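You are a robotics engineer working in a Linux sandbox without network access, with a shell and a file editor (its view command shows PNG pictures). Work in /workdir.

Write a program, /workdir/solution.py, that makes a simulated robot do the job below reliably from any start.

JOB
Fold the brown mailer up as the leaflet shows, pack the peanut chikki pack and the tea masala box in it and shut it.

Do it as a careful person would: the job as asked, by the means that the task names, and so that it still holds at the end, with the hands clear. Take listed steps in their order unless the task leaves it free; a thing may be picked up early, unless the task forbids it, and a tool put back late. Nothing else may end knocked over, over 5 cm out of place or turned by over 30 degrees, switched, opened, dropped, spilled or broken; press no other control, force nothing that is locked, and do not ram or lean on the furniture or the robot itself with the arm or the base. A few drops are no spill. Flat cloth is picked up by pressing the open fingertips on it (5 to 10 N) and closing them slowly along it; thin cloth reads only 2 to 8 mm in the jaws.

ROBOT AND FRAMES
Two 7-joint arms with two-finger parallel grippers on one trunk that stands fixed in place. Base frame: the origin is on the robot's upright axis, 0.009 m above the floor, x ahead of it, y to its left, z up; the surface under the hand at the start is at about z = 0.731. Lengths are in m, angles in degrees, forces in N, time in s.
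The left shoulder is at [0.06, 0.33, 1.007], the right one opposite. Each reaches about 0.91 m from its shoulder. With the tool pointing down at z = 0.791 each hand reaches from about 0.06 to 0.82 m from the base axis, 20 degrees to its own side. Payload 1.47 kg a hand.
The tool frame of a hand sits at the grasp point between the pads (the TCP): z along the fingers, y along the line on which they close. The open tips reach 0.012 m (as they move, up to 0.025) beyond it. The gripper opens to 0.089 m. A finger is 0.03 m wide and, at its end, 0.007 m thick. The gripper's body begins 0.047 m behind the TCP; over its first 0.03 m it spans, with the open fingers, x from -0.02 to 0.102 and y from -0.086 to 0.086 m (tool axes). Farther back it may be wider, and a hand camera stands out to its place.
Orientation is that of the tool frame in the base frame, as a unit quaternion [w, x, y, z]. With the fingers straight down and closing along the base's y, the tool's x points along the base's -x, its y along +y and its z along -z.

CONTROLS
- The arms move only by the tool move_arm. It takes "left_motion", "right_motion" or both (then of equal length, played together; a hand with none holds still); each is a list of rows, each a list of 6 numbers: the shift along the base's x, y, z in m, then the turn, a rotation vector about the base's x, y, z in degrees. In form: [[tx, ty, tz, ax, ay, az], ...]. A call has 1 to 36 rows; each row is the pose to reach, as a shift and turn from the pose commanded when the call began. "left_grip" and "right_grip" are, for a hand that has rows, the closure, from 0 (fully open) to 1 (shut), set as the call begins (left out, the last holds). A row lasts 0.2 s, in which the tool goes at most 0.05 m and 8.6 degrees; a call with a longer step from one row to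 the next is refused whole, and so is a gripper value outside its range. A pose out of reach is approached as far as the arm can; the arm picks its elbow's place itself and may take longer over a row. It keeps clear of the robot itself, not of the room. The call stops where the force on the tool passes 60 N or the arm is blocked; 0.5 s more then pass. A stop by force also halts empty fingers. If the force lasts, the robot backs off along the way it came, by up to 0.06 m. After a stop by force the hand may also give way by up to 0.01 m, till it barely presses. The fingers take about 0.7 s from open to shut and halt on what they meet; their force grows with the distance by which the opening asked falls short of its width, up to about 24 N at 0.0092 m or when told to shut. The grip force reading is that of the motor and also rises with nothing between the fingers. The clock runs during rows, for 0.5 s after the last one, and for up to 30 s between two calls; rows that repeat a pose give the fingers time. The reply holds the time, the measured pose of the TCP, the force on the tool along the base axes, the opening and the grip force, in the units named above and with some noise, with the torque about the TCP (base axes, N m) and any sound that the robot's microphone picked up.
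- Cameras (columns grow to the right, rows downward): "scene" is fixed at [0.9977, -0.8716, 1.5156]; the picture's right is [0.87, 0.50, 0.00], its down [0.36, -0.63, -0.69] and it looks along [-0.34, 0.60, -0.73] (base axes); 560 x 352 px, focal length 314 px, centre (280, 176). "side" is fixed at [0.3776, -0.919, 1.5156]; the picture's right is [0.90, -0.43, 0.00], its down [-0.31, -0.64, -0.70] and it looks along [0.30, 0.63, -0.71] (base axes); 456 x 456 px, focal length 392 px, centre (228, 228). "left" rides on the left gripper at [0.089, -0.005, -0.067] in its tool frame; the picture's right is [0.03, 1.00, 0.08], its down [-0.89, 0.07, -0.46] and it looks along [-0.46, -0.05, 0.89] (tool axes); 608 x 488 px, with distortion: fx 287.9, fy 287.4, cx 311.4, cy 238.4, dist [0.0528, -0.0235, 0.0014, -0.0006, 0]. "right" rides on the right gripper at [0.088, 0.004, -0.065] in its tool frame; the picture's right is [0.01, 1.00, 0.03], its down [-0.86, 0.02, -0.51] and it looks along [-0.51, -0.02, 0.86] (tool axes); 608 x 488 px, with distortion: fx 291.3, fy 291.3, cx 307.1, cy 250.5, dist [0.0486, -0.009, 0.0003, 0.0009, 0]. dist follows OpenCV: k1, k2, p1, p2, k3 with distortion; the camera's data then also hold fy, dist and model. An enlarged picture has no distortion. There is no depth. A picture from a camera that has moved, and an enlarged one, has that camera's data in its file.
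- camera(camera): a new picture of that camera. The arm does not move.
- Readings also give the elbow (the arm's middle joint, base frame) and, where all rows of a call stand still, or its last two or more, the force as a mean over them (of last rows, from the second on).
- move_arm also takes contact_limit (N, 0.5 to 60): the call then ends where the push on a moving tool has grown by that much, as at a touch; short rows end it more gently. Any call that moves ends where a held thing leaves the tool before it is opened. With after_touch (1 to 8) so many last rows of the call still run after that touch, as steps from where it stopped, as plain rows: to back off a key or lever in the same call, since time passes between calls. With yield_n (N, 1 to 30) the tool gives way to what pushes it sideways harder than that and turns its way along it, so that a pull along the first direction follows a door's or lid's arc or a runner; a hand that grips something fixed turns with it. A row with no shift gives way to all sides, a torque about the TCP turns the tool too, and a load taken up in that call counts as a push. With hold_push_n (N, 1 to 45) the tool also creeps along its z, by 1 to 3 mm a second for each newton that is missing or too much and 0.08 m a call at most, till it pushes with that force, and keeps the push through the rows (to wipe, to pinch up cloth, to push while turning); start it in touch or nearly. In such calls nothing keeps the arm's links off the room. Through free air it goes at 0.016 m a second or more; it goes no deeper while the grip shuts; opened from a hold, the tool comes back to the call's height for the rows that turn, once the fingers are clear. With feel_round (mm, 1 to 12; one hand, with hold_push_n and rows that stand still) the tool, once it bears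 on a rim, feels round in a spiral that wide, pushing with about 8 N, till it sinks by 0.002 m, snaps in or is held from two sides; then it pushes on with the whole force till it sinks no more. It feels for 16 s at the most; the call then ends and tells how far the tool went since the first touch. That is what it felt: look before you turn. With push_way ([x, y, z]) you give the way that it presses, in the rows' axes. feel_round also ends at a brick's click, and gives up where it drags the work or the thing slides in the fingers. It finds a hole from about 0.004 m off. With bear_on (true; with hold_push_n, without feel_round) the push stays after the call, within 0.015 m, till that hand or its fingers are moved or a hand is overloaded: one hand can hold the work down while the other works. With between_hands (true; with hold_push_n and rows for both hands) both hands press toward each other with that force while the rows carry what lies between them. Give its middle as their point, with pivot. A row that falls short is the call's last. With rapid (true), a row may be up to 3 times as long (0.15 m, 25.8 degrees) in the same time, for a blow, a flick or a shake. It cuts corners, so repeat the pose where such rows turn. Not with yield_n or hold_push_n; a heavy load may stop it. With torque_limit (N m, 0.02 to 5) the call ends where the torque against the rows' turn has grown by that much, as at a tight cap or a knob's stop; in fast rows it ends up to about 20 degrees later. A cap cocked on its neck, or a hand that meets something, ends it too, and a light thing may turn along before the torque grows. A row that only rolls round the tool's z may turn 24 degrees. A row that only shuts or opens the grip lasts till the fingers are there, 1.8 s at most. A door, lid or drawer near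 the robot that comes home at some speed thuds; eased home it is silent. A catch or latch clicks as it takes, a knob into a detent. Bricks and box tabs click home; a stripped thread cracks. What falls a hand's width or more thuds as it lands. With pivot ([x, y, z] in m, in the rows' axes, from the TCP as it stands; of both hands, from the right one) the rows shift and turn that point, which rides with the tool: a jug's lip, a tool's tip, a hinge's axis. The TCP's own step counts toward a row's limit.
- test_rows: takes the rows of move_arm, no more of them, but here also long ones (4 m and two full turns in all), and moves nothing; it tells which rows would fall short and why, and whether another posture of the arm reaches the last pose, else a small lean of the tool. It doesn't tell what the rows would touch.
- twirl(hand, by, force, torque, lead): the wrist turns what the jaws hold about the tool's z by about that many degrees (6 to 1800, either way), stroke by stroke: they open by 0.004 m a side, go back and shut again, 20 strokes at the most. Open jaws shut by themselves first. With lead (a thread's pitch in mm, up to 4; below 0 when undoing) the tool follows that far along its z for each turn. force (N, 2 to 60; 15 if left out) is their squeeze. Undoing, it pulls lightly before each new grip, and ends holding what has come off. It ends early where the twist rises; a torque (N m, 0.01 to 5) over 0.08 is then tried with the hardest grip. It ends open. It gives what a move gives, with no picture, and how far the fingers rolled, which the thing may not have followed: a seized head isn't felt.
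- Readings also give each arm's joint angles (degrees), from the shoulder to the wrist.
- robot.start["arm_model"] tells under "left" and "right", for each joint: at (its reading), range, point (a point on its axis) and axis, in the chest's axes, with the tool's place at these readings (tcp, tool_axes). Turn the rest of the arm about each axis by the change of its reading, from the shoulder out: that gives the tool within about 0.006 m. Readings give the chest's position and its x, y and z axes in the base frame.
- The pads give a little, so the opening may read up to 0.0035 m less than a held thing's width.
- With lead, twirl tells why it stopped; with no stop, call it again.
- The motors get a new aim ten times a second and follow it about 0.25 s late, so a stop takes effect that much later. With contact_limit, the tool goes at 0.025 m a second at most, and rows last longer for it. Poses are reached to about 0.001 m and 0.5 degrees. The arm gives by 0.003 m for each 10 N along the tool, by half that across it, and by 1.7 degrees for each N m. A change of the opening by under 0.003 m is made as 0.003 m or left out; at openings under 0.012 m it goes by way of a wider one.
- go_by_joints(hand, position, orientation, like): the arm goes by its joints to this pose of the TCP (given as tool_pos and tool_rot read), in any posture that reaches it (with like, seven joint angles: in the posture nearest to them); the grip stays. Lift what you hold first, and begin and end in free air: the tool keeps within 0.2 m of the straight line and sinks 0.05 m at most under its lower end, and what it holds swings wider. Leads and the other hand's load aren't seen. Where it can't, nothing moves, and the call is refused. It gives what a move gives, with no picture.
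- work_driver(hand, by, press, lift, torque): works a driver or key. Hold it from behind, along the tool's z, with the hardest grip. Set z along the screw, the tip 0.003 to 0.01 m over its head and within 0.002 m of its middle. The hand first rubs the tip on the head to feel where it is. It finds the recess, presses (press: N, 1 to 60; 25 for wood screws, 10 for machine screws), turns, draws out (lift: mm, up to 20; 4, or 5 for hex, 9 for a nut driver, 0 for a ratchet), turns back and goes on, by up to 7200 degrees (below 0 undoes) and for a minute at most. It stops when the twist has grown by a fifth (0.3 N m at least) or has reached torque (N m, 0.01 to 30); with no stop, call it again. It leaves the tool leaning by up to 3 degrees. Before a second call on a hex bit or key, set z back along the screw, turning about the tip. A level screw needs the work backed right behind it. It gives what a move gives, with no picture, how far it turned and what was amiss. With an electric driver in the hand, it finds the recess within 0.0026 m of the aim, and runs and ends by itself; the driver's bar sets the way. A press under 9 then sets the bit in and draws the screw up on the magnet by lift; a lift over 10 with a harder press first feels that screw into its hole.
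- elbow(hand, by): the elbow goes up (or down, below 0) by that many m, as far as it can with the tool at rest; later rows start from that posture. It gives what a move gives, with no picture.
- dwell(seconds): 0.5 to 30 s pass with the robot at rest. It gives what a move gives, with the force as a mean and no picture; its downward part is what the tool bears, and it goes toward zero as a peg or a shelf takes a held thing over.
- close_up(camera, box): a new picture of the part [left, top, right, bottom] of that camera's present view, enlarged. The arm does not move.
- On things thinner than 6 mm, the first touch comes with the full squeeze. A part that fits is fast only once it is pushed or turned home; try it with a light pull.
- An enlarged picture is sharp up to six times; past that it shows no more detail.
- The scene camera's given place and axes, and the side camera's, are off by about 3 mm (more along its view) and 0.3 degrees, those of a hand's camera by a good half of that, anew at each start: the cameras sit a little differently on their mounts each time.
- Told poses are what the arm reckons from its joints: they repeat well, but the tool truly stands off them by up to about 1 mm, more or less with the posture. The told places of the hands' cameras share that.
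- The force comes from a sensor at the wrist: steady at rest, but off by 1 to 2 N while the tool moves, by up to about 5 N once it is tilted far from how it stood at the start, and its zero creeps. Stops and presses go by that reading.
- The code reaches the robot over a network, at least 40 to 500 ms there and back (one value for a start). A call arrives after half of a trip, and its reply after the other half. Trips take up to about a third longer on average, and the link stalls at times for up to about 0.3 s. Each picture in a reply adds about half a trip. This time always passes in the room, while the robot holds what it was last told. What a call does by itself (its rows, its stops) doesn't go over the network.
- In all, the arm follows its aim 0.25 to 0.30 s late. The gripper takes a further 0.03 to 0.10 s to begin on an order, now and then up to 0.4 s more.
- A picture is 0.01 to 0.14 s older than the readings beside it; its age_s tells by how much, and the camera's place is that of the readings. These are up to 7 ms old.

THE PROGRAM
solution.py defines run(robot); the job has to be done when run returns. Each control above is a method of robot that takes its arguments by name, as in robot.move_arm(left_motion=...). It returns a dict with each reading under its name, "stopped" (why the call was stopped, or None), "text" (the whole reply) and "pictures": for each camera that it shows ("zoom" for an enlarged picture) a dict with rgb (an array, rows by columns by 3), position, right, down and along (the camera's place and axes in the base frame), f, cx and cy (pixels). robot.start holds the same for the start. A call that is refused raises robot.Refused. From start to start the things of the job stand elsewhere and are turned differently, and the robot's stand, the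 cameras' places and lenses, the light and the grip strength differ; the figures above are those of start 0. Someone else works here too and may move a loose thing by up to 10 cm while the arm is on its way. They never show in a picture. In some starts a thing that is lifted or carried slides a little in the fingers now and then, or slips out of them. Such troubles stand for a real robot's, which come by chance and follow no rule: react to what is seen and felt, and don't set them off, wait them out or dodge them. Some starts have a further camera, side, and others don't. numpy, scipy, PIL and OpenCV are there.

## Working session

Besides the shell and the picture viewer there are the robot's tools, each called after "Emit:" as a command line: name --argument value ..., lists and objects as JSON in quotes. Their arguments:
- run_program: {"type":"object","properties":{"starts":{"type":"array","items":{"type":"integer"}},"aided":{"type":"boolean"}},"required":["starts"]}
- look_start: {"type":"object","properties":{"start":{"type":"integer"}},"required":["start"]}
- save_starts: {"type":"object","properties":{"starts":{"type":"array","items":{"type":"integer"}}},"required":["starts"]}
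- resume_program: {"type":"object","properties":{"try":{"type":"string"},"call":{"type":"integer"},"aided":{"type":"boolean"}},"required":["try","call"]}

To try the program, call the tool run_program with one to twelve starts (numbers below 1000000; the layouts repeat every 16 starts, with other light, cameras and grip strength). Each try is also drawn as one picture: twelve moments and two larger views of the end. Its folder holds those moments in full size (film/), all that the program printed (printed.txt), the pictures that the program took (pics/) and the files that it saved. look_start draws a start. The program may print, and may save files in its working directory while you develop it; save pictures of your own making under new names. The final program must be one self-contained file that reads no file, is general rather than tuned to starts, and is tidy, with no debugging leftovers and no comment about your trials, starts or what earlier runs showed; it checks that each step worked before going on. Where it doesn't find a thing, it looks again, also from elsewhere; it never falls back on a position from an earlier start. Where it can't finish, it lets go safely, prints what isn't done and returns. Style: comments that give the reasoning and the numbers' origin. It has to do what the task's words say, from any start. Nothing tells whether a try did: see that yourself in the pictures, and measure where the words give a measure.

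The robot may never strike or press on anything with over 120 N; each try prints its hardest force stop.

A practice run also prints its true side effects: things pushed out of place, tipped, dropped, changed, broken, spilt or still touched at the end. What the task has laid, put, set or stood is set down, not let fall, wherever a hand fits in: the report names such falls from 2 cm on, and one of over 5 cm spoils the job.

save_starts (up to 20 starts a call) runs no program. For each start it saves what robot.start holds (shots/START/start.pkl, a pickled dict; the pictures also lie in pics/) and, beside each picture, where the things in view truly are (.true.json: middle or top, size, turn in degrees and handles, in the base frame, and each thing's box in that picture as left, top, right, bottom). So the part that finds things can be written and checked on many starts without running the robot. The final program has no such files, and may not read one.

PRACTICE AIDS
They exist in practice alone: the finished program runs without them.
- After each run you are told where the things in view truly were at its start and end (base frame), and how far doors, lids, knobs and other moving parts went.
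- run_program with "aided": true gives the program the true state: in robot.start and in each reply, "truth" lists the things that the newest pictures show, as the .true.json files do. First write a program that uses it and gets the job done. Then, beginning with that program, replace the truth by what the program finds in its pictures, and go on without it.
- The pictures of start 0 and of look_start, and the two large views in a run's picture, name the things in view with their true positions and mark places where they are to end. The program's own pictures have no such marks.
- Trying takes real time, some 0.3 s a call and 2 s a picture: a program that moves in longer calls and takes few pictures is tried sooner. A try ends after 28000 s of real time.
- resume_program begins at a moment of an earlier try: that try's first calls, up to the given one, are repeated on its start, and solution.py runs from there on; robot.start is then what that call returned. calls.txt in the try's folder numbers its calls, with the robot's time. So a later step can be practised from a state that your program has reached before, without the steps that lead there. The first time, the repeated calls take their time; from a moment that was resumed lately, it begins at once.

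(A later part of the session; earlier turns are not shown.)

```bash
cd /workdir && wc dev/p*.py && cat dev/p3_job.py
```

```text
  496  2966 23125 dev/p1_core.py
  284  1847 15613 dev/p2_eyes.py
  585  3873 28607 dev/p3_job.py
 1365  8686 67345 total


# ---------------------------------------------------------------- trying and checking

def persist(hand, action, *arguments, tries=3):
    """Do the action; after a failure get the hands clear and begin it again."""
    for _ in range(tries - 1):
        try:
            return action(*arguments)
        except (Failed, hand.robot.Refused) as trouble:
            print(f'Trying again: {trouble}.')
            let_go(hand)
    return action(*arguments)


def fold(hand, stroke, rest, within, loose=()):
    """Do a stroke till the mailer shows that it worked. `rest` holds the angles to which its creases spring back;
    the first has to be met `within` so many degrees. `loose` packs may have come into the way of a failed one."""
    mailer, rest = hand.mailer, {hand.own(name): float(angle) for name, angle in rest.items()}
    crease_name = next(iter(rest))
    for _ in range(4):
        trouble = None
        try:
            stroke(hand)
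        except (Failed, hand.robot.Refused) as failure:
            trouble = failure
            let_go(hand)
        mailer.folds.update(rest)
        see_mailer(hand, rest)
        if not trouble and abs(mailer.folds[crease_name] - rest[crease_name]) < within:
            return
        print(f'Trying the {crease_name} again: {trouble or "it is not folded as it should be"}.')
        for pack in loose:
            clear_away(hand, pack)
    raise Failed(f'the {crease_name} could not be folded')


# ---------------------------------------------------------------- holding the mailer

def check_hold(hand, pose):
    """The free hand sees that the mailer was not moved while this one went to `pose`."""
    if not hand.other.busy:
        see_mailer(hand.other)
    if np.linalg.norm(hand.position - pose[0]) > 18:
        raise Failed('the mailer is not held at the right place')


@contextmanager
def pressing(hand, spot, grip, height=CARD, opening=0, approach=(0, 0, 94), force=38):
    """The hand presses the mailer onto the table at `spot`, with one fingertip if it is open. Folding pushes
    with up to 10 N, so card that slides at 0.3 needs 38 N; the arm must not give by over 21 mm for it."""
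    above = tip_on((*spot, height + 3), grip, opening, [1] if opening else [-1, 1])
    way_in = [moved(above, approach), above]
    hand.enter(way_in, grip=opening, staying=True)
    if not (hand.bear(3 * W, within=12) and hand.bear(min(force, 21 / hand.give()[2, 2]) * W, within=6)):
        raise Failed('the mailer could not be held down')
    check_hold(hand, way_in[1])
    yield
    hand.let_up()
    hand.leave(*way_in[::-1])


def on_the_ears(walls, part):
    """Pose and opening with a fingertip on each ear's cut corner, the walls so much of the way to upright."""
    lean = np.maximum(walls - 55, 7) + part * (88 - walls)  # of the 64 mm from a wall's crease to that corner
    u, w = (-1, 1) * (54 - 64 * sin(lean)), 64 * cos(lean) - 1.5
    opening = np.hypot(u[1] - u[0], w[1] - w[0]) - 6
    slope = np.degrees(np.arctan2(w[1] - w[0], u[1] - u[0]))
    return tips_at((u.mean(), 84, w.mean()), tool(90, slope), opening), opening


@contextmanager
def holding_ears(hand):
    """Front and back wall spring back to 60 degrees, where their ears stand too high for the side wall. The other
    hand presses this side's ears down, which draws both walls upright, and this hand pinches the ears there."""
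    helper, walls = hand.other, np.array([hand.mailer.folds['front wall'], hand.mailer.folds['back wall']])
    pose, opening = on_the_ears(walls, 0)
    above = [moved(pose, (-50, 0, 90)), moved(pose, (0, 0, 15))]
    helper.enter(above, grip=opening)
    for part in np.linspace(0, 1, 6):
        pose, opening = on_the_ears(walls, part)
        helper.go(pose, grip=opening, step=6)
        if helper.force[2] > 10:  # the walls' creases take half of that
            raise Failed('something lies on the ears')
    pinch = tips_at((8, 89.5, 31), tool(0, 35), CARD)
    way_in = [moved(pinch, (-60, 0, 110)), moved(pinch, (-15, 0, 55)), pinch]
    hand.enter(way_in, grip=24, staying=True)
    hand.pinch(pinch)
    helper.leave(moved(pose, (-3, 0, 30)), above[0])
    hand.bear(30 * W, within=6)
    hand.mailer.folds.update({'front wall': 85.0, 'back wall': 85.0})
    see_mailer(helper, ('front wall', 'back wall'))
    if min(hand.mailer.folds['front wall'], hand.mailer.folds['back wall']) < 76:
        raise Failed('the walls did not come upright')
    yield
    hand.let_up()
    hand.go(hand.aim, grip=24)
    hand.leave(*way_in[::-1])


@contextmanager
def holding_box(hand):
    """The hand pinches the front wall, so that the light box neither turns nor tips while its lid is worked on."""
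    pinch = tips_at((-54.5, 36, 48), tool(90, 0, 47), CARD)
    way_in = [moved(pinch, (-25, 80, 90)), moved(pinch, (0, 35, 35)), pinch]
    hand.enter(way_in, grip=24, staying=True)
    hand.pinch(pinch)
    hand.bear(12 * W, within=6)
    check_hold(hand, pinch)
    yield
    hand.let_up()
    hand.go(hand.aim, grip=18)
    hand.leave(*way_in[::-1])


# ---------------------------------------------------------------- the walls
# Each stroke is a list of key angles. The leans that go with them keep the knuckles, the camera and the forearm
# off the table, the standing panels and the other hand.

def crease(hand, poses, **options):
    """Bend a crease past its goal and hold it there: the card takes some seconds to set."""
    hand.go(*poses, **options)
    hand.robot.dwell(seconds=4)


def prise(hand, panel, edge, camera, then, push=6.0, roll=0.0):
    """Bend up a flap that lies too flat for a finger to get under: a fingertip pushes against its free `edge` and
    lifts it by friction to 55 degrees, from where it springs back to 20. The bare tip slips at 0.5 of the `push`,
    which is therefore chosen so that the crease resists with only 0.3 of it."""
    out, opening = heading(camera + 90), 75.0
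    grip = turn(heading(camera), -5.5) @ turn(out, -roll) @ tool(camera)  # the idle finger stays over the card
    if hand.mailer.folds[hand.own(panel)] > 14:
        hand.enter([moved(then[0], 30 * out + 50 * W), moved(then[0], 15 * W)], then, grip=60)
        return

    def edge_at(angle):
        shift, axes = panel_place(panel, {panel: angle})
        return shift + axes @ (*edge, 0.0), axes

    def at(outside, w):
        return tip_on((*edge, w) + outside * out, grip, opening, [-1])

    # The tip has to meet a 3 mm edge, which may overhang the table, so the card's own face gives the height.
    hand.enter([at(-10, w) for w in (70, 35, 6)], then, grip=opening)
    if not hand.bear(3 * W, within=8):
        raise Failed(f'the {hand.own(panel)} was not felt')
    table = hand.position[2] - at(-10, CARD)[0][2]
    hand.go(at(-10, table + 5), at(7, table + 5), at(7, table + 0.2), step=8)
    hand.go(at(4.5, table - 0.8), at(-1, table - 0.8), step=3, settle=2)
    if not hand.bear(push * out, within=3 + push / 2):
        raise Failed(f'the edge of the {hand.own(panel)} was not felt')
    give = hand.give()
    start, arc = hand.aim[0] + give @ hand.force, []
    for angle in (2, *range(5, 56, 5)):
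        point, axes = edge_at(angle)
        force = push * axes @ (out - 0.3 * min(1, angle / 12) * W)
        arc.append((start + point - edge_at(0)[0] - give @ force, grip))
    hand.go(*arc, settle=2)
    hand.mailer.origin += min((start - at(0, 0)[0]) @ out, 0) * hand.axes @ out  # as far as the push has slid it
    if np.linalg.norm(hand.force) < 1.2:
        raise Failed(f'the {hand.own(panel)} slipped off the finger')
    hand.shift(35 * out, grip=60, step=15)


def squaring(mailer):
    """The shift and turn toward where both arms reach the blank alike; well within 5 cm and 30 degrees."""
    if mailer.squared:
        return np.zeros(3), 0.0
    shift = (MIDDLE - mailer.origin) * (1, 1, 0)
    return shift * 18 / max(np.linalg.norm(shift), 18), -np.clip(0.8 * mailer.yaw, -19, 19)


def square_up(hand):
    """Draw the blank round by the wing in the jaws."""
    mailer, (position, rotation) = hand.mailer, hand.aim
    shift, twist = squaring(mailer)
    turns = [(part * shift @ hand.axes, turn(W, part * hand.side * twist)) for part in np.linspace(0, 1, 12)]
    hand.go(*[(along + round_ @ position, round_ @ rotation) for along, round_ in turns])
    mailer.origin, mailer.yaw, mailer.squared = mailer.origin + shift, mailer.yaw + twist, True


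def raise_back_wall(hand):
    """The lid is the back wall's lever: lift it by a wing, then carry it over by the flap, between open fingers.
    The flat ears stop a wall at 135 degrees."""
    def by_the_wing(*walls):
        return [pinching('left lid wing', (176, 106), {'back wall': wall, 'left lid wing': 45}, tool(0, 0, 90))
                for wall in between(*walls)]

    def by_the_flap(wall, v=77):
        shift, axes = panel_place('tuck flap', {'back wall': wall})
        grip = tool(15 - 0.7 * wall, 28 - 0.14 * wall, 52)
        return put(shift + axes @ (232, v, -CARD / 2), grip, (-15.5, -40, tip_z(80) - 24))

    wall = hand.mailer.folds['back wall']
    first, lift = max(wall - 8, 12), by_the_wing(0, 55, 22)
    way_in = [by_the_flap(first, 150), by_the_flap(first)]
    over = [by_the_flap(angle) for angle in between(first, 133)]
    if wall < 10:
        under = [tip_on((176, v, 2), lift[0][1], 60, [-1]) for v in (140, 116)]
        with pressing(hand.other, (145, 55), tool(0, 30, 10)):
            prise(hand, 'left lid wing', (188, 136), 0, under + lift + over, roll=10)
            hand.go(moved(under[0], (0, 10, 15)), *under, step=15)
            hand.pinch(lift[0], step=5)
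        square_up(hand)
    with pressing(hand.other, (-38, 55), tool(90, 38, 18)):
        if hand.busy:
            hand.go(*lift, settle=2)
            hand.go(hand.aim, moved(hand.aim, (0, 45, 0)), *way_in, grip=80)
        else:
            hand.enter(way_in, over, grip=80)
        crease(hand, over)
        hand.leave(*[by_the_flap(angle) for angle in between(133, 55)], by_the_flap(55, 160))


def flatten_wing(hand):
    """Bend the wing flat again, or it would stand in the side wall's way."""
    def at(wall, wing, v=112):
        folds = {'back wall': wall, 'left lid wing': wing}
        return pinching('left lid wing', (178, v), folds, turn(W, -30) @ tool(0, 0, 90))

    way_in = [moved(at(66, 24, 175), 40 * W), at(66, 24, 160), at(66, 24)]
    bend = [at(*folds) for folds in between((66, 24), (100, 24), (100, -22))]
    way_out = [at(78, 0), at(78, 0, 160), moved(at(78, 15, 180), 40 * W)]
    with pressing(hand.other, (-38, 55), tool(90, 38, 18)):
        hand.enter(way_in, bend + way_out, grip=60)
        hand.pinch(bend[0])
        crease(hand, bend)
        hand.go(at(100, 0), at(89, 0), way_out[0])
        hand.go(way_out[0], grip=50)
        hand.leave(*way_out)


def raise_front_wall(hand):
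    """Prise the wall up, slip a finger under it and push it over."""
    wall = hand.mailer.folds['front wall']
    under = [tip_on((u, 32, w), tool(90, front), 60, [-1])
             for u, w, front in ((-128, 40, 8), (-122, 2, 25), (-106, 2, 25)) if wall < 42]
    path = under + [behind('front wall', (-104, 32), {'front wall': angle}, tool(90, front, out), 60, [-1])
                    for angle, front, out in between((22, 25, 0), (60, 15, 12), (135, 6, 15)) if angle > min(wall - 30, 45)]
    with pressing(hand.other, (22, -20), tool(90, 8, 40)):  # in line with the squeeze, so that the blank cannot turn
        prise(hand, 'front wall', (-117, 32), 90, path, push=12.5)
        hand.go(*path[:2], step=15)
    with pressing(hand.other, (27, 35), tool(115, 0, 12)):  # out of the wall's way
        crease(hand, path[2:], step=15)
        hand.leave(*path[:-13:-1], moved(path[-12], (-30, 0, 20)), moved(path[-12], (-40, 0, 80)))


def sweep(hand, path, approach):
    """Push a small flap round along `path`, let it spring back against the fingers, and leave the way they came."""
    hand.enter([moved(path[0], approach), path[0]], path)
    crease(hand, path, step=15)
    hand.leave(*path[:-13:-1], moved(path[-12], (0, 25, 0)), moved(path[-12], approach))


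def fold_back_ear(hand):
    """The ear lies under the leaning lid: hook its end with the fingers' edge, then push it with their tips."""
    wall = hand.mailer.folds['back wall']

    def grip(round_, lean):
        return turn(V, 90 - wall) @ turn(W, round_) @ tool(0, out=lean)

    def hooked(ear, v):
        shift, axes = panel_place('left back ear', {'back wall': wall, 'left back ear': ear})
        return put(shift + axes @ (96, v, 0), grip(52, 55), (-15.5, 0, tip_z(0) - 20))

    path = [hooked(ear, v) for ear, v in between((-10, 155), (-10, 139), (45, 137))]
    path += [behind('left back ear', (79, v), {'back wall': wall, 'left back ear': ear}, grip(round_, lean))
             for ear, v, round_, lean in between((55, 122, 52, 52), (95, 120, 60, 40), (160, 127, 80, 45))]
    with pressing(hand.other, (0, 50), tool(90, 3, 12)):
        sweep(hand, path, (-35, 55, 70))


def fold_front_ear(hand):
    wall = hand.mailer.folds['front wall']
    path = [behind('left front ear', (-79, 126), {'front wall': wall, 'left front ear': ear},
                   tool(0, 90 - wall + front, 22)) for ear, front in between((-20, 3), (90, 0), (163, -10))]
    with pressing(hand.other, (0, 50), tool(90, 3, 12)):
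        sweep(hand, path, (-35, 30, 70))


def raise_outer_wall(hand):
    """Raise the side wall from under its free end, and begin the two creases along its top."""
    def stroke(*keys):
        return [behind('left inner wall', (0, 163.3 + along),
                       {'left outer wall': outer, 'left wall top': top, 'left inner wall': inner},
                       tool(0, front, out), 40, [-1])
                for outer, top, inner, along, front, out in between(*keys) if outer > wall - 20]

    wall = hand.mailer.folds[hand.own('left outer wall')]
    under = [tip_on((0, v, w), tool(0, 27, 42), 60, [-1]) for v, w in ((240, 17), (230, 2), (212, 2)) if wall < 25]
    lift = stroke((5, 15, 23, 42, 27, 42), (25, 15, 25, 37, 25, 45), (88, 15, 25, 38, 25, 45), (96, 60, 35, 45, 25, 35))
    back = stroke((96, 60, 35, 45, 25, 35), (35, 20, 15, 45, 25, 45))
    with pressing(hand.other, (0, 50), tool(90, 3, 12)):
        prise(hand, 'left wall top', (0, 223.5), 0, under + lift)
        hand.go(*under, step=15)
        crease(hand, lift, grip=40, step=18)
        hand.leave(*back, moved(back[-1], (0, 60, 50)))


def roll_in(hand):
    """Astride the side wall, one finger stands the outer wall up while the other rolls the inner one over the ears.
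    Shutting the jaws draws its tabs over their slots, and a push on the ridge with the palm clicks them home."""
    def astride(opening, out, w, gap=-2.0):
        return put((1, 94.5 + gap, w), tool(0, 35, out), (-13, -opening / 2, tip_z(opening)))

    roll = [astride(50, *key) for key in between((52, 43, 20), (52, 41, 5), (44, 21, 5), (40, 21, -2), (27, 21, -2))]
    shut = astride(WALL, 0, 16, 0)
    hand.enter([moved(roll[0], (0, v, 5)) for v in (110, 80)], [*roll, shut], grip=50)
    hand.go(*roll[:3], step=12)
    hand.go(*roll[3:], step=5)
    # The hand comes upright as the jaws close, so that the outer tip does not slide down the wall and buckle it.
    for opening, out, w in between((46, 19, 21), (42, 10, 21), (32, -4, 18), (26, -3, 13), (21, -2, 12), every=9):
        hand.go(astride(opening, out, w), grip=opening, step=6)
    for _ in range(15):  # the tabs rub over the base, so the jaws only creep shut
        hand.go(shut, grip=0, settle=15)
        if hand.opening < WALL + 1:
            press_home(hand, moved(shut, -6.5 * W))
            break
    hand.go(hand.aim, grip=hand.opening + 14, settle=2)
    hand.leave(shut, moved(shut, (-20, 0, 80)))


def press_home(hand, home):
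    """Push the pinched wall's tabs through their slots; at the pose `home` the palm has the ridge level."""
    if hand.bear(15 * W, within=8):  # the pads' friction starts the tabs
        hand.bear(26 * W, within=8)
    hand.let_up()
    hand.go(hand.aim, grip=WALL, settle=5)  # loose enough to slide, close enough to keep the tabs over the slots
    hand.go(moved(home, -32 * hand.give() @ W), step=12, settle=3)  # briskly, or they catch only half way in
    for force in (38, 48):
        if hand.clicks < 2:
            hand.bear(force * W, within=6)
    hand.let_up()


def lock_wall(hand, hold):
    """Each hand locks one wall, so the clicks that it has heard are those of that wall's two tabs."""
    with hold:
        for _ in range(4):
            try:
                if not hand.clicks:
                    roll_in(hand)
            except Failed:
                hand.back_out()
    if not hand.clicks:
        raise Failed('the tabs did not click')


def lock_first_wall(hand):
    lock_wall(hand, holding_ears(hand.other))


def lock_second_wall(hand):
    lock_wall(hand, pressing(hand.other, (0, 50), tool(90, 3, 12)))


# ---------------------------------------------------------------- the packs

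def slide(hand, pack, spot):
    """Draw the pack to `spot` with the fingertips on its top: the pads grip better than table or card."""
    place = hand.local(pack.origin)
    top, way = tip_on(place + pack.size[2] * W, tool(-150, 16)), (spot - place) * (1, 1, 0)
    hand.enter([moved(top, (-40, 0, 130)), moved(top, 60 * W), moved(top, 15 * W)], [moved(top, way)])
    hand.shift(-25 * W, step=2, touch=2)
    if not hand.bear(6 * W, within=6):
        raise Failed(f'the {pack.name} was not felt')
    hand.shift(way, step=8, settle=2)
    hand.let_up()
    hand.leave(moved(hand.aim, 60 * W), moved(hand.aim, (-40, 0, 130)))
    pack.origin = pack.origin + hand.axes @ way


def footprint(hand, pack):
    """Points along the pack's long sides, from its middle."""
    return grid(np.linspace(-0.5, 0.5, 5), (-0.5, 0.5), 0) * pack.size @ turn(W, pack.yaw).T @ hand.axes


def in_the_way(hand, points, margin=0):
    """Whether any of the points lies where the blank, or a hand lower than a pack, will come:
    round the blank, outside the wing, and where the hand leans out to get under the side wall."""
    shift, twist = squaring(hand.mailer)
    for part in (0, 0.5, 1):
        u, v, _ = ((points - part * shift @ hand.axes) @ turn(W, part * hand.side * twist)).T
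        for u0, u1, v1 in ((-135, 290, 215), (-70, 70, 245), (145, 285, 250), (-65, 45, 330 * part)):
            if np.any((u0 - margin < u) & (u < u1 + margin) & (v < v1 + margin)):
                return True
    return False


def work_on(hand, pack, next_move, *arguments):
    """Look at the pack and make the next move with it, till there is none left to make."""
    for _ in range(8):
        see_pack(hand, pack)
        hand = hand_beside(hand, pack.origin)
        try:
            if not next_move(hand, pack, *arguments):
                return
        except (Failed, hand.robot.Refused) as trouble:
            print(f'Trying the {pack.name} again: {trouble}.')
            let_go(hand)
        see_mailer(hand)
    raise Failed(f'the {pack.name} could not be brought to its place')


def move_aside(hand, pack):
    """Slide the pack to the nearest free spot that is no nearer the table's front edge than the mailer is."""
    place, rim = hand.local(pack.origin), footprint(hand, pack)
    if not in_the_way(hand, place + rim):
        return False
    spots = [spot for spot in grid(np.arange(-200, 300, 10), np.arange(200, 420, 10), 0)
             if (hand.axes @ spot)[0] > 0 and not in_the_way(hand, spot + rim, 8)]
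    slide(hand, pack, min(spots, key=lambda spot: np.linalg.norm(spot - place) + np.linalg.norm(spot)))
    return True


def clear_away(hand, pack):
    work_on(hand, pack, move_aside)


def move_in(hand, pack, half):
    """One move toward the pack's spot in the left (1) or right (-1) `half` of the box. Against the back wall and
    35 mm off the middle, it leaves room for the other pack, and for the flap and wings, which nearly reach the floor."""
    place, length = hand.local(pack.origin), np.ptp(footprint(hand, pack)[:, 0])
    across, beside = 35 * half * hand.side, np.array([0, 285, 20])
    if abs(place[0]) < 54 and abs(place[1]) < 93:
        if place[0] - length / 2 > min(-46, 49 - length) and abs(place[1] - across) < 12:
            return False
        slide(hand, pack, np.array([52.5 - length / 2, across, 0]))
        return True

    def holding(point, rotation):
        """The pose with the middle of the pack's underside at `point`, turned by `rotation` from along u.
        The hand leans toward its camera, so that in the box both stay clear of the lid."""
        return tips_at(point + rotation @ (2, 0, 6), rotation @ tool(180, 15), pack.size[1])

    # The camera goes over the pack's inward end, away from other things, unless the box is there.
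    end = (hand.side * pack.yaw + 160) % 180 - 160 - hand.side * hand.mailer.yaw
    camera = place + 115 * heading(end)
    if camera[1] < 150 and -80 < camera[0] < 90 and end < -35:
        end += 180
    u, tilt = 52 - pack.size[0] / 2, turn(U, 9 * np.sign(across))  # the tilt lifts the far knuckle over the side wall
    grasp = holding(place, turn(W, end + 180))
    way_in = [moved(grasp, w * W) for w in (150, pack.size[2] + 15, 0)]
    low = [moved(grasp, (0, v, 20)) for v in (0, max(beside[1] - place[1], 0))]
    low += [holding(beside, turn(W, angle)) for angle in between(end + 180, 0)]
    over = [holding(point, tilt) for point in ((u - 25, 170, 25), (u - 25, 150, 85), (u - 12, across, 85), (u, across, 76))]
    down = holding((u + 1, across, CARD + pack.size[1] / 2 * sin(9) + 0.5), tilt)
    if place[1] < 195 or not hand.reaches(way_in[1:]):  # no room for the open jaws, or too far for the arm
        slide(hand, pack, beside)
        return True

    hand.enter(way_in, [*low, *over, down], grip=pack.size[1] + 30)
    hand.go(grasp, grip=pack.size[1] - 5, settle=3)
    hand.carrying = hand.opening > pack.size[1] - 4.3
    if not hand.carrying:
        raise Failed('nothing was between the fingers')
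    hand.go(*low, *over)
    hand.go(moved(down, 12 * W), moved(down, 2 * U), touch=4)
    if hand.position[2] > down[0][2] + 14:  # caught on the rim: lay it on the table and take it anew
        hand.go(*over[::-1], low[-1])
        hand.shift(-22 * W, touch=4)
    hand.carrying = False
    pack.origin = np.r_[hand.measured()[0][:2], pack.origin[2]]
    hand.go(hand.aim, grip=hand.opening + 7, settle=2)
    hand.leave(moved(hand.aim, -90 * hand.aim[1][:, 2]), moved(hand.aim, (-60, 30, 150)))
    return True


# ---------------------------------------------------------------- the lid

def fold_flap(hand):
    """Pinch the flap from the side and turn it about its crease. It is left springing outward, at about 64 degrees:
    its push against the front wall is what keeps the lid shut."""
    def at(flap, spot=(252, 63)):
        return pinching('tuck flap', spot, {'back wall': 89, 'tuck flap': flap}, tool(180, 0, 90))

    first = hand.mailer.folds['tuck flap']
    bend = [at(flap) for flap in between(first, 112)]
    with holding_box(hand.other):
        # Coming and going by the flap's free edge keeps the level wrist away from tall things beside the work.
        hand.enter([moved(at(first, (320, 105)), 30 * W), at(first, (285, 85)), bend[0]], bend, grip=70)
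        hand.pinch(bend[0])
        crease(hand, bend)
        hand.go(*[at(flap) for flap in between(112, 64)])
        hand.go(hand.aim, grip=30)
        hand.leave(at(64, (262, 88)), moved(at(64, (290, 98)), 70 * W))


def fold_wing(hand):
    """Push the wing round from behind. Where the mailer's side faces away from the robot, the hand comes
    that much more from the front, to stay within the arm's reach."""
    askew = max(-hand.side * hand.mailer.yaw, 0)
    keys = (85, -3, -15 - askew / 2, 0), (90, 3, 30, 0), (89, 0, 90, 20), (86, -4, 148, 52)
    path = [behind('left lid wing', (163, 124), {'back wall': wall, 'lid': lid, 'left lid wing': wing},
                   turn(W, max(round_, askew)) @ tool(90, 0, 62)) for wall, lid, wing, round_ in between(*keys)]
    with holding_box(hand.other):
        sweep(hand, path, (0, 35, 65))


def shut_lid(hand):
    """With one fingertip on the lid and one on the flap, bring the lid down with the flap bent in past the
    front wall's rim. Once the flap is in, one finger presses the lid home."""
    def astride(lid, flap, front, out, opening=38):
        folds, grip = {'back wall': 88, 'lid': lid, 'tuck flap': flap}, tool(90, front, out)
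        shift, flap_axes = panel_place('tuck flap', folds)
        normals = np.array([panel_place('lid', folds)[1][:, 2], flap_axes[:, 2], V])
        from_crease = np.linalg.solve(normals, (-CARD / 2, -CARD / 2 + opening * normals[1] @ grip[:, 1], 0))
        return put(shift + flap_axes @ (221, 0, 0) + from_crease, grip, (12, opening / 2, tip_z(opening)))

    def on_lid(lid):
        shift, axes = panel_place('lid', {'back wall': 88, 'lid': lid})
        return put(shift + axes @ (192, 0, -CARD / 2), tool(90, 30), (12, 27, tip_z(54)))

    keys = (0, 100, -3, 25), (35, 108, 16, 12), (55, 118, 28, 3), (67, 116, 36, 0), (73, 104, 36, 0)
    path = [astride(*key) for key in between(*keys, every=4) if key[0] > min(hand.mailer.folds['lid'] - 5, 70)]
    # Only a side wall's ridge stays free of the lid; the finger comes to it from the front, past the wing.
    with pressing(hand.other, (0, 88.5), tool(0, 0, 45), RIDGE, opening=16, approach=(-35, 35, 80), force=26):
        hand.enter([moved(path[0], (0, 60, 50)), moved(path[0], (8, 0, 35))], path, grip=38)
        if hand.go(moved(path[0], 8 * U), *path, touch=16):  # the creases take about 7 N
            raise Failed('the lid caught on the rim')
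        hand.go(on_lid(75), grip=54)
        crease(hand, [on_lid(84), on_lid(94)], touch=14)
        hand.leave(moved(hand.aim, (-10, 0, 60)))


# ---------------------------------------------------------------- the job

def nearer_first(hands):
    """The hands, the one first that has less far to reach to its wing of the lid."""
    return sorted(hands, key=lambda hand: np.linalg.norm(hand.local(hand.arm.shoulder) - (176, 136, 0)))


def fold_up(hands, packs):
    for hand in hands:
        hand.shift((LOOKOUT - hand.aim[0][2]) * W)
    persist(hands[0], survey, hands)
    near, far = nearer_first(hands)
    for pack in packs:
        clear_away(near, pack)
    raised = {'left outer wall': 53, 'left wall top': 35, 'left inner wall': 15}
    locked = {'left outer wall': 89.5, 'left wall top': 91, 'left inner wall': 88, 'front wall': 89, 'back wall': 89}
    for hand, stroke, rest, within in (
            (near, raise_back_wall, {'back wall': 62, 'left lid wing': 27}, 14),
            (near, flatten_wing, {'left lid wing': 2, 'back wall': 70}, 12),
            (near, raise_front_wall, {'front wall': 74}, 14),
            (near, fold_back_ear, {'left back ear': 91, 'back wall': 61}, 16),
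            (near, fold_front_ear, {'left front ear': 92, 'front wall': 65}, 16),
            (far, fold_back_ear, {'left back ear': 91}, 16),
            (far, fold_front_ear, {'left front ear': 92}, 16),
            (far, raise_outer_wall, raised, 18),
            (far, lock_first_wall, locked, 8),
            (near, raise_outer_wall, raised, 18),
            (near, lock_second_wall, locked, 8)):
        fold(hand, stroke, rest, within, packs)


def fill(hands, packs):
    """Each hand reaches over to the far half of the box, where its tilt brings it no nearer the other arm."""
    half = -hand_beside(hands[0], packs[0].origin).side
    for pack, its_half in zip(packs, (half, -half)):
        work_on(hands[0], pack, move_in, its_half)


def shut(hands, packs):
    near, far = nearer_first(hands)
    fold(near, fold_flap, {'tuck flap': 64}, 20)
    fold(near, fold_wing, {'left lid wing': 91}, 14)
    fold(far, fold_wing, {'left lid wing': 91}, 14)
    fold(far, shut_lid, {'lid': 89.5, 'tuck flap': 89}, 7)


def run(robot):
    mailer = Mailer()
    hands = Hand(robot, mailer, 'left'), Hand(robot, mailer, 'right')
    hands[0].other, hands[1].other = hands[::-1]
    packs = Pack('peanut chikki pack', ORANGE, (1.0, 1.15, 1.3)), Pack('tea masala box', GREEN, (0.1, 0.17))
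    stages = [('folding the mailer up', fold_up), ('packing it', fill), ('shutting it', shut)]
    try:
        while stages:
            stages[0][1](hands, packs)
            del stages[0]
    except (Failed, robot.Refused) as trouble:
        print(f'Stopped, as {trouble}. Not done: {", ".join(what for what, _ in stages)}.')
    finally:
        let_go(hands[0])
```

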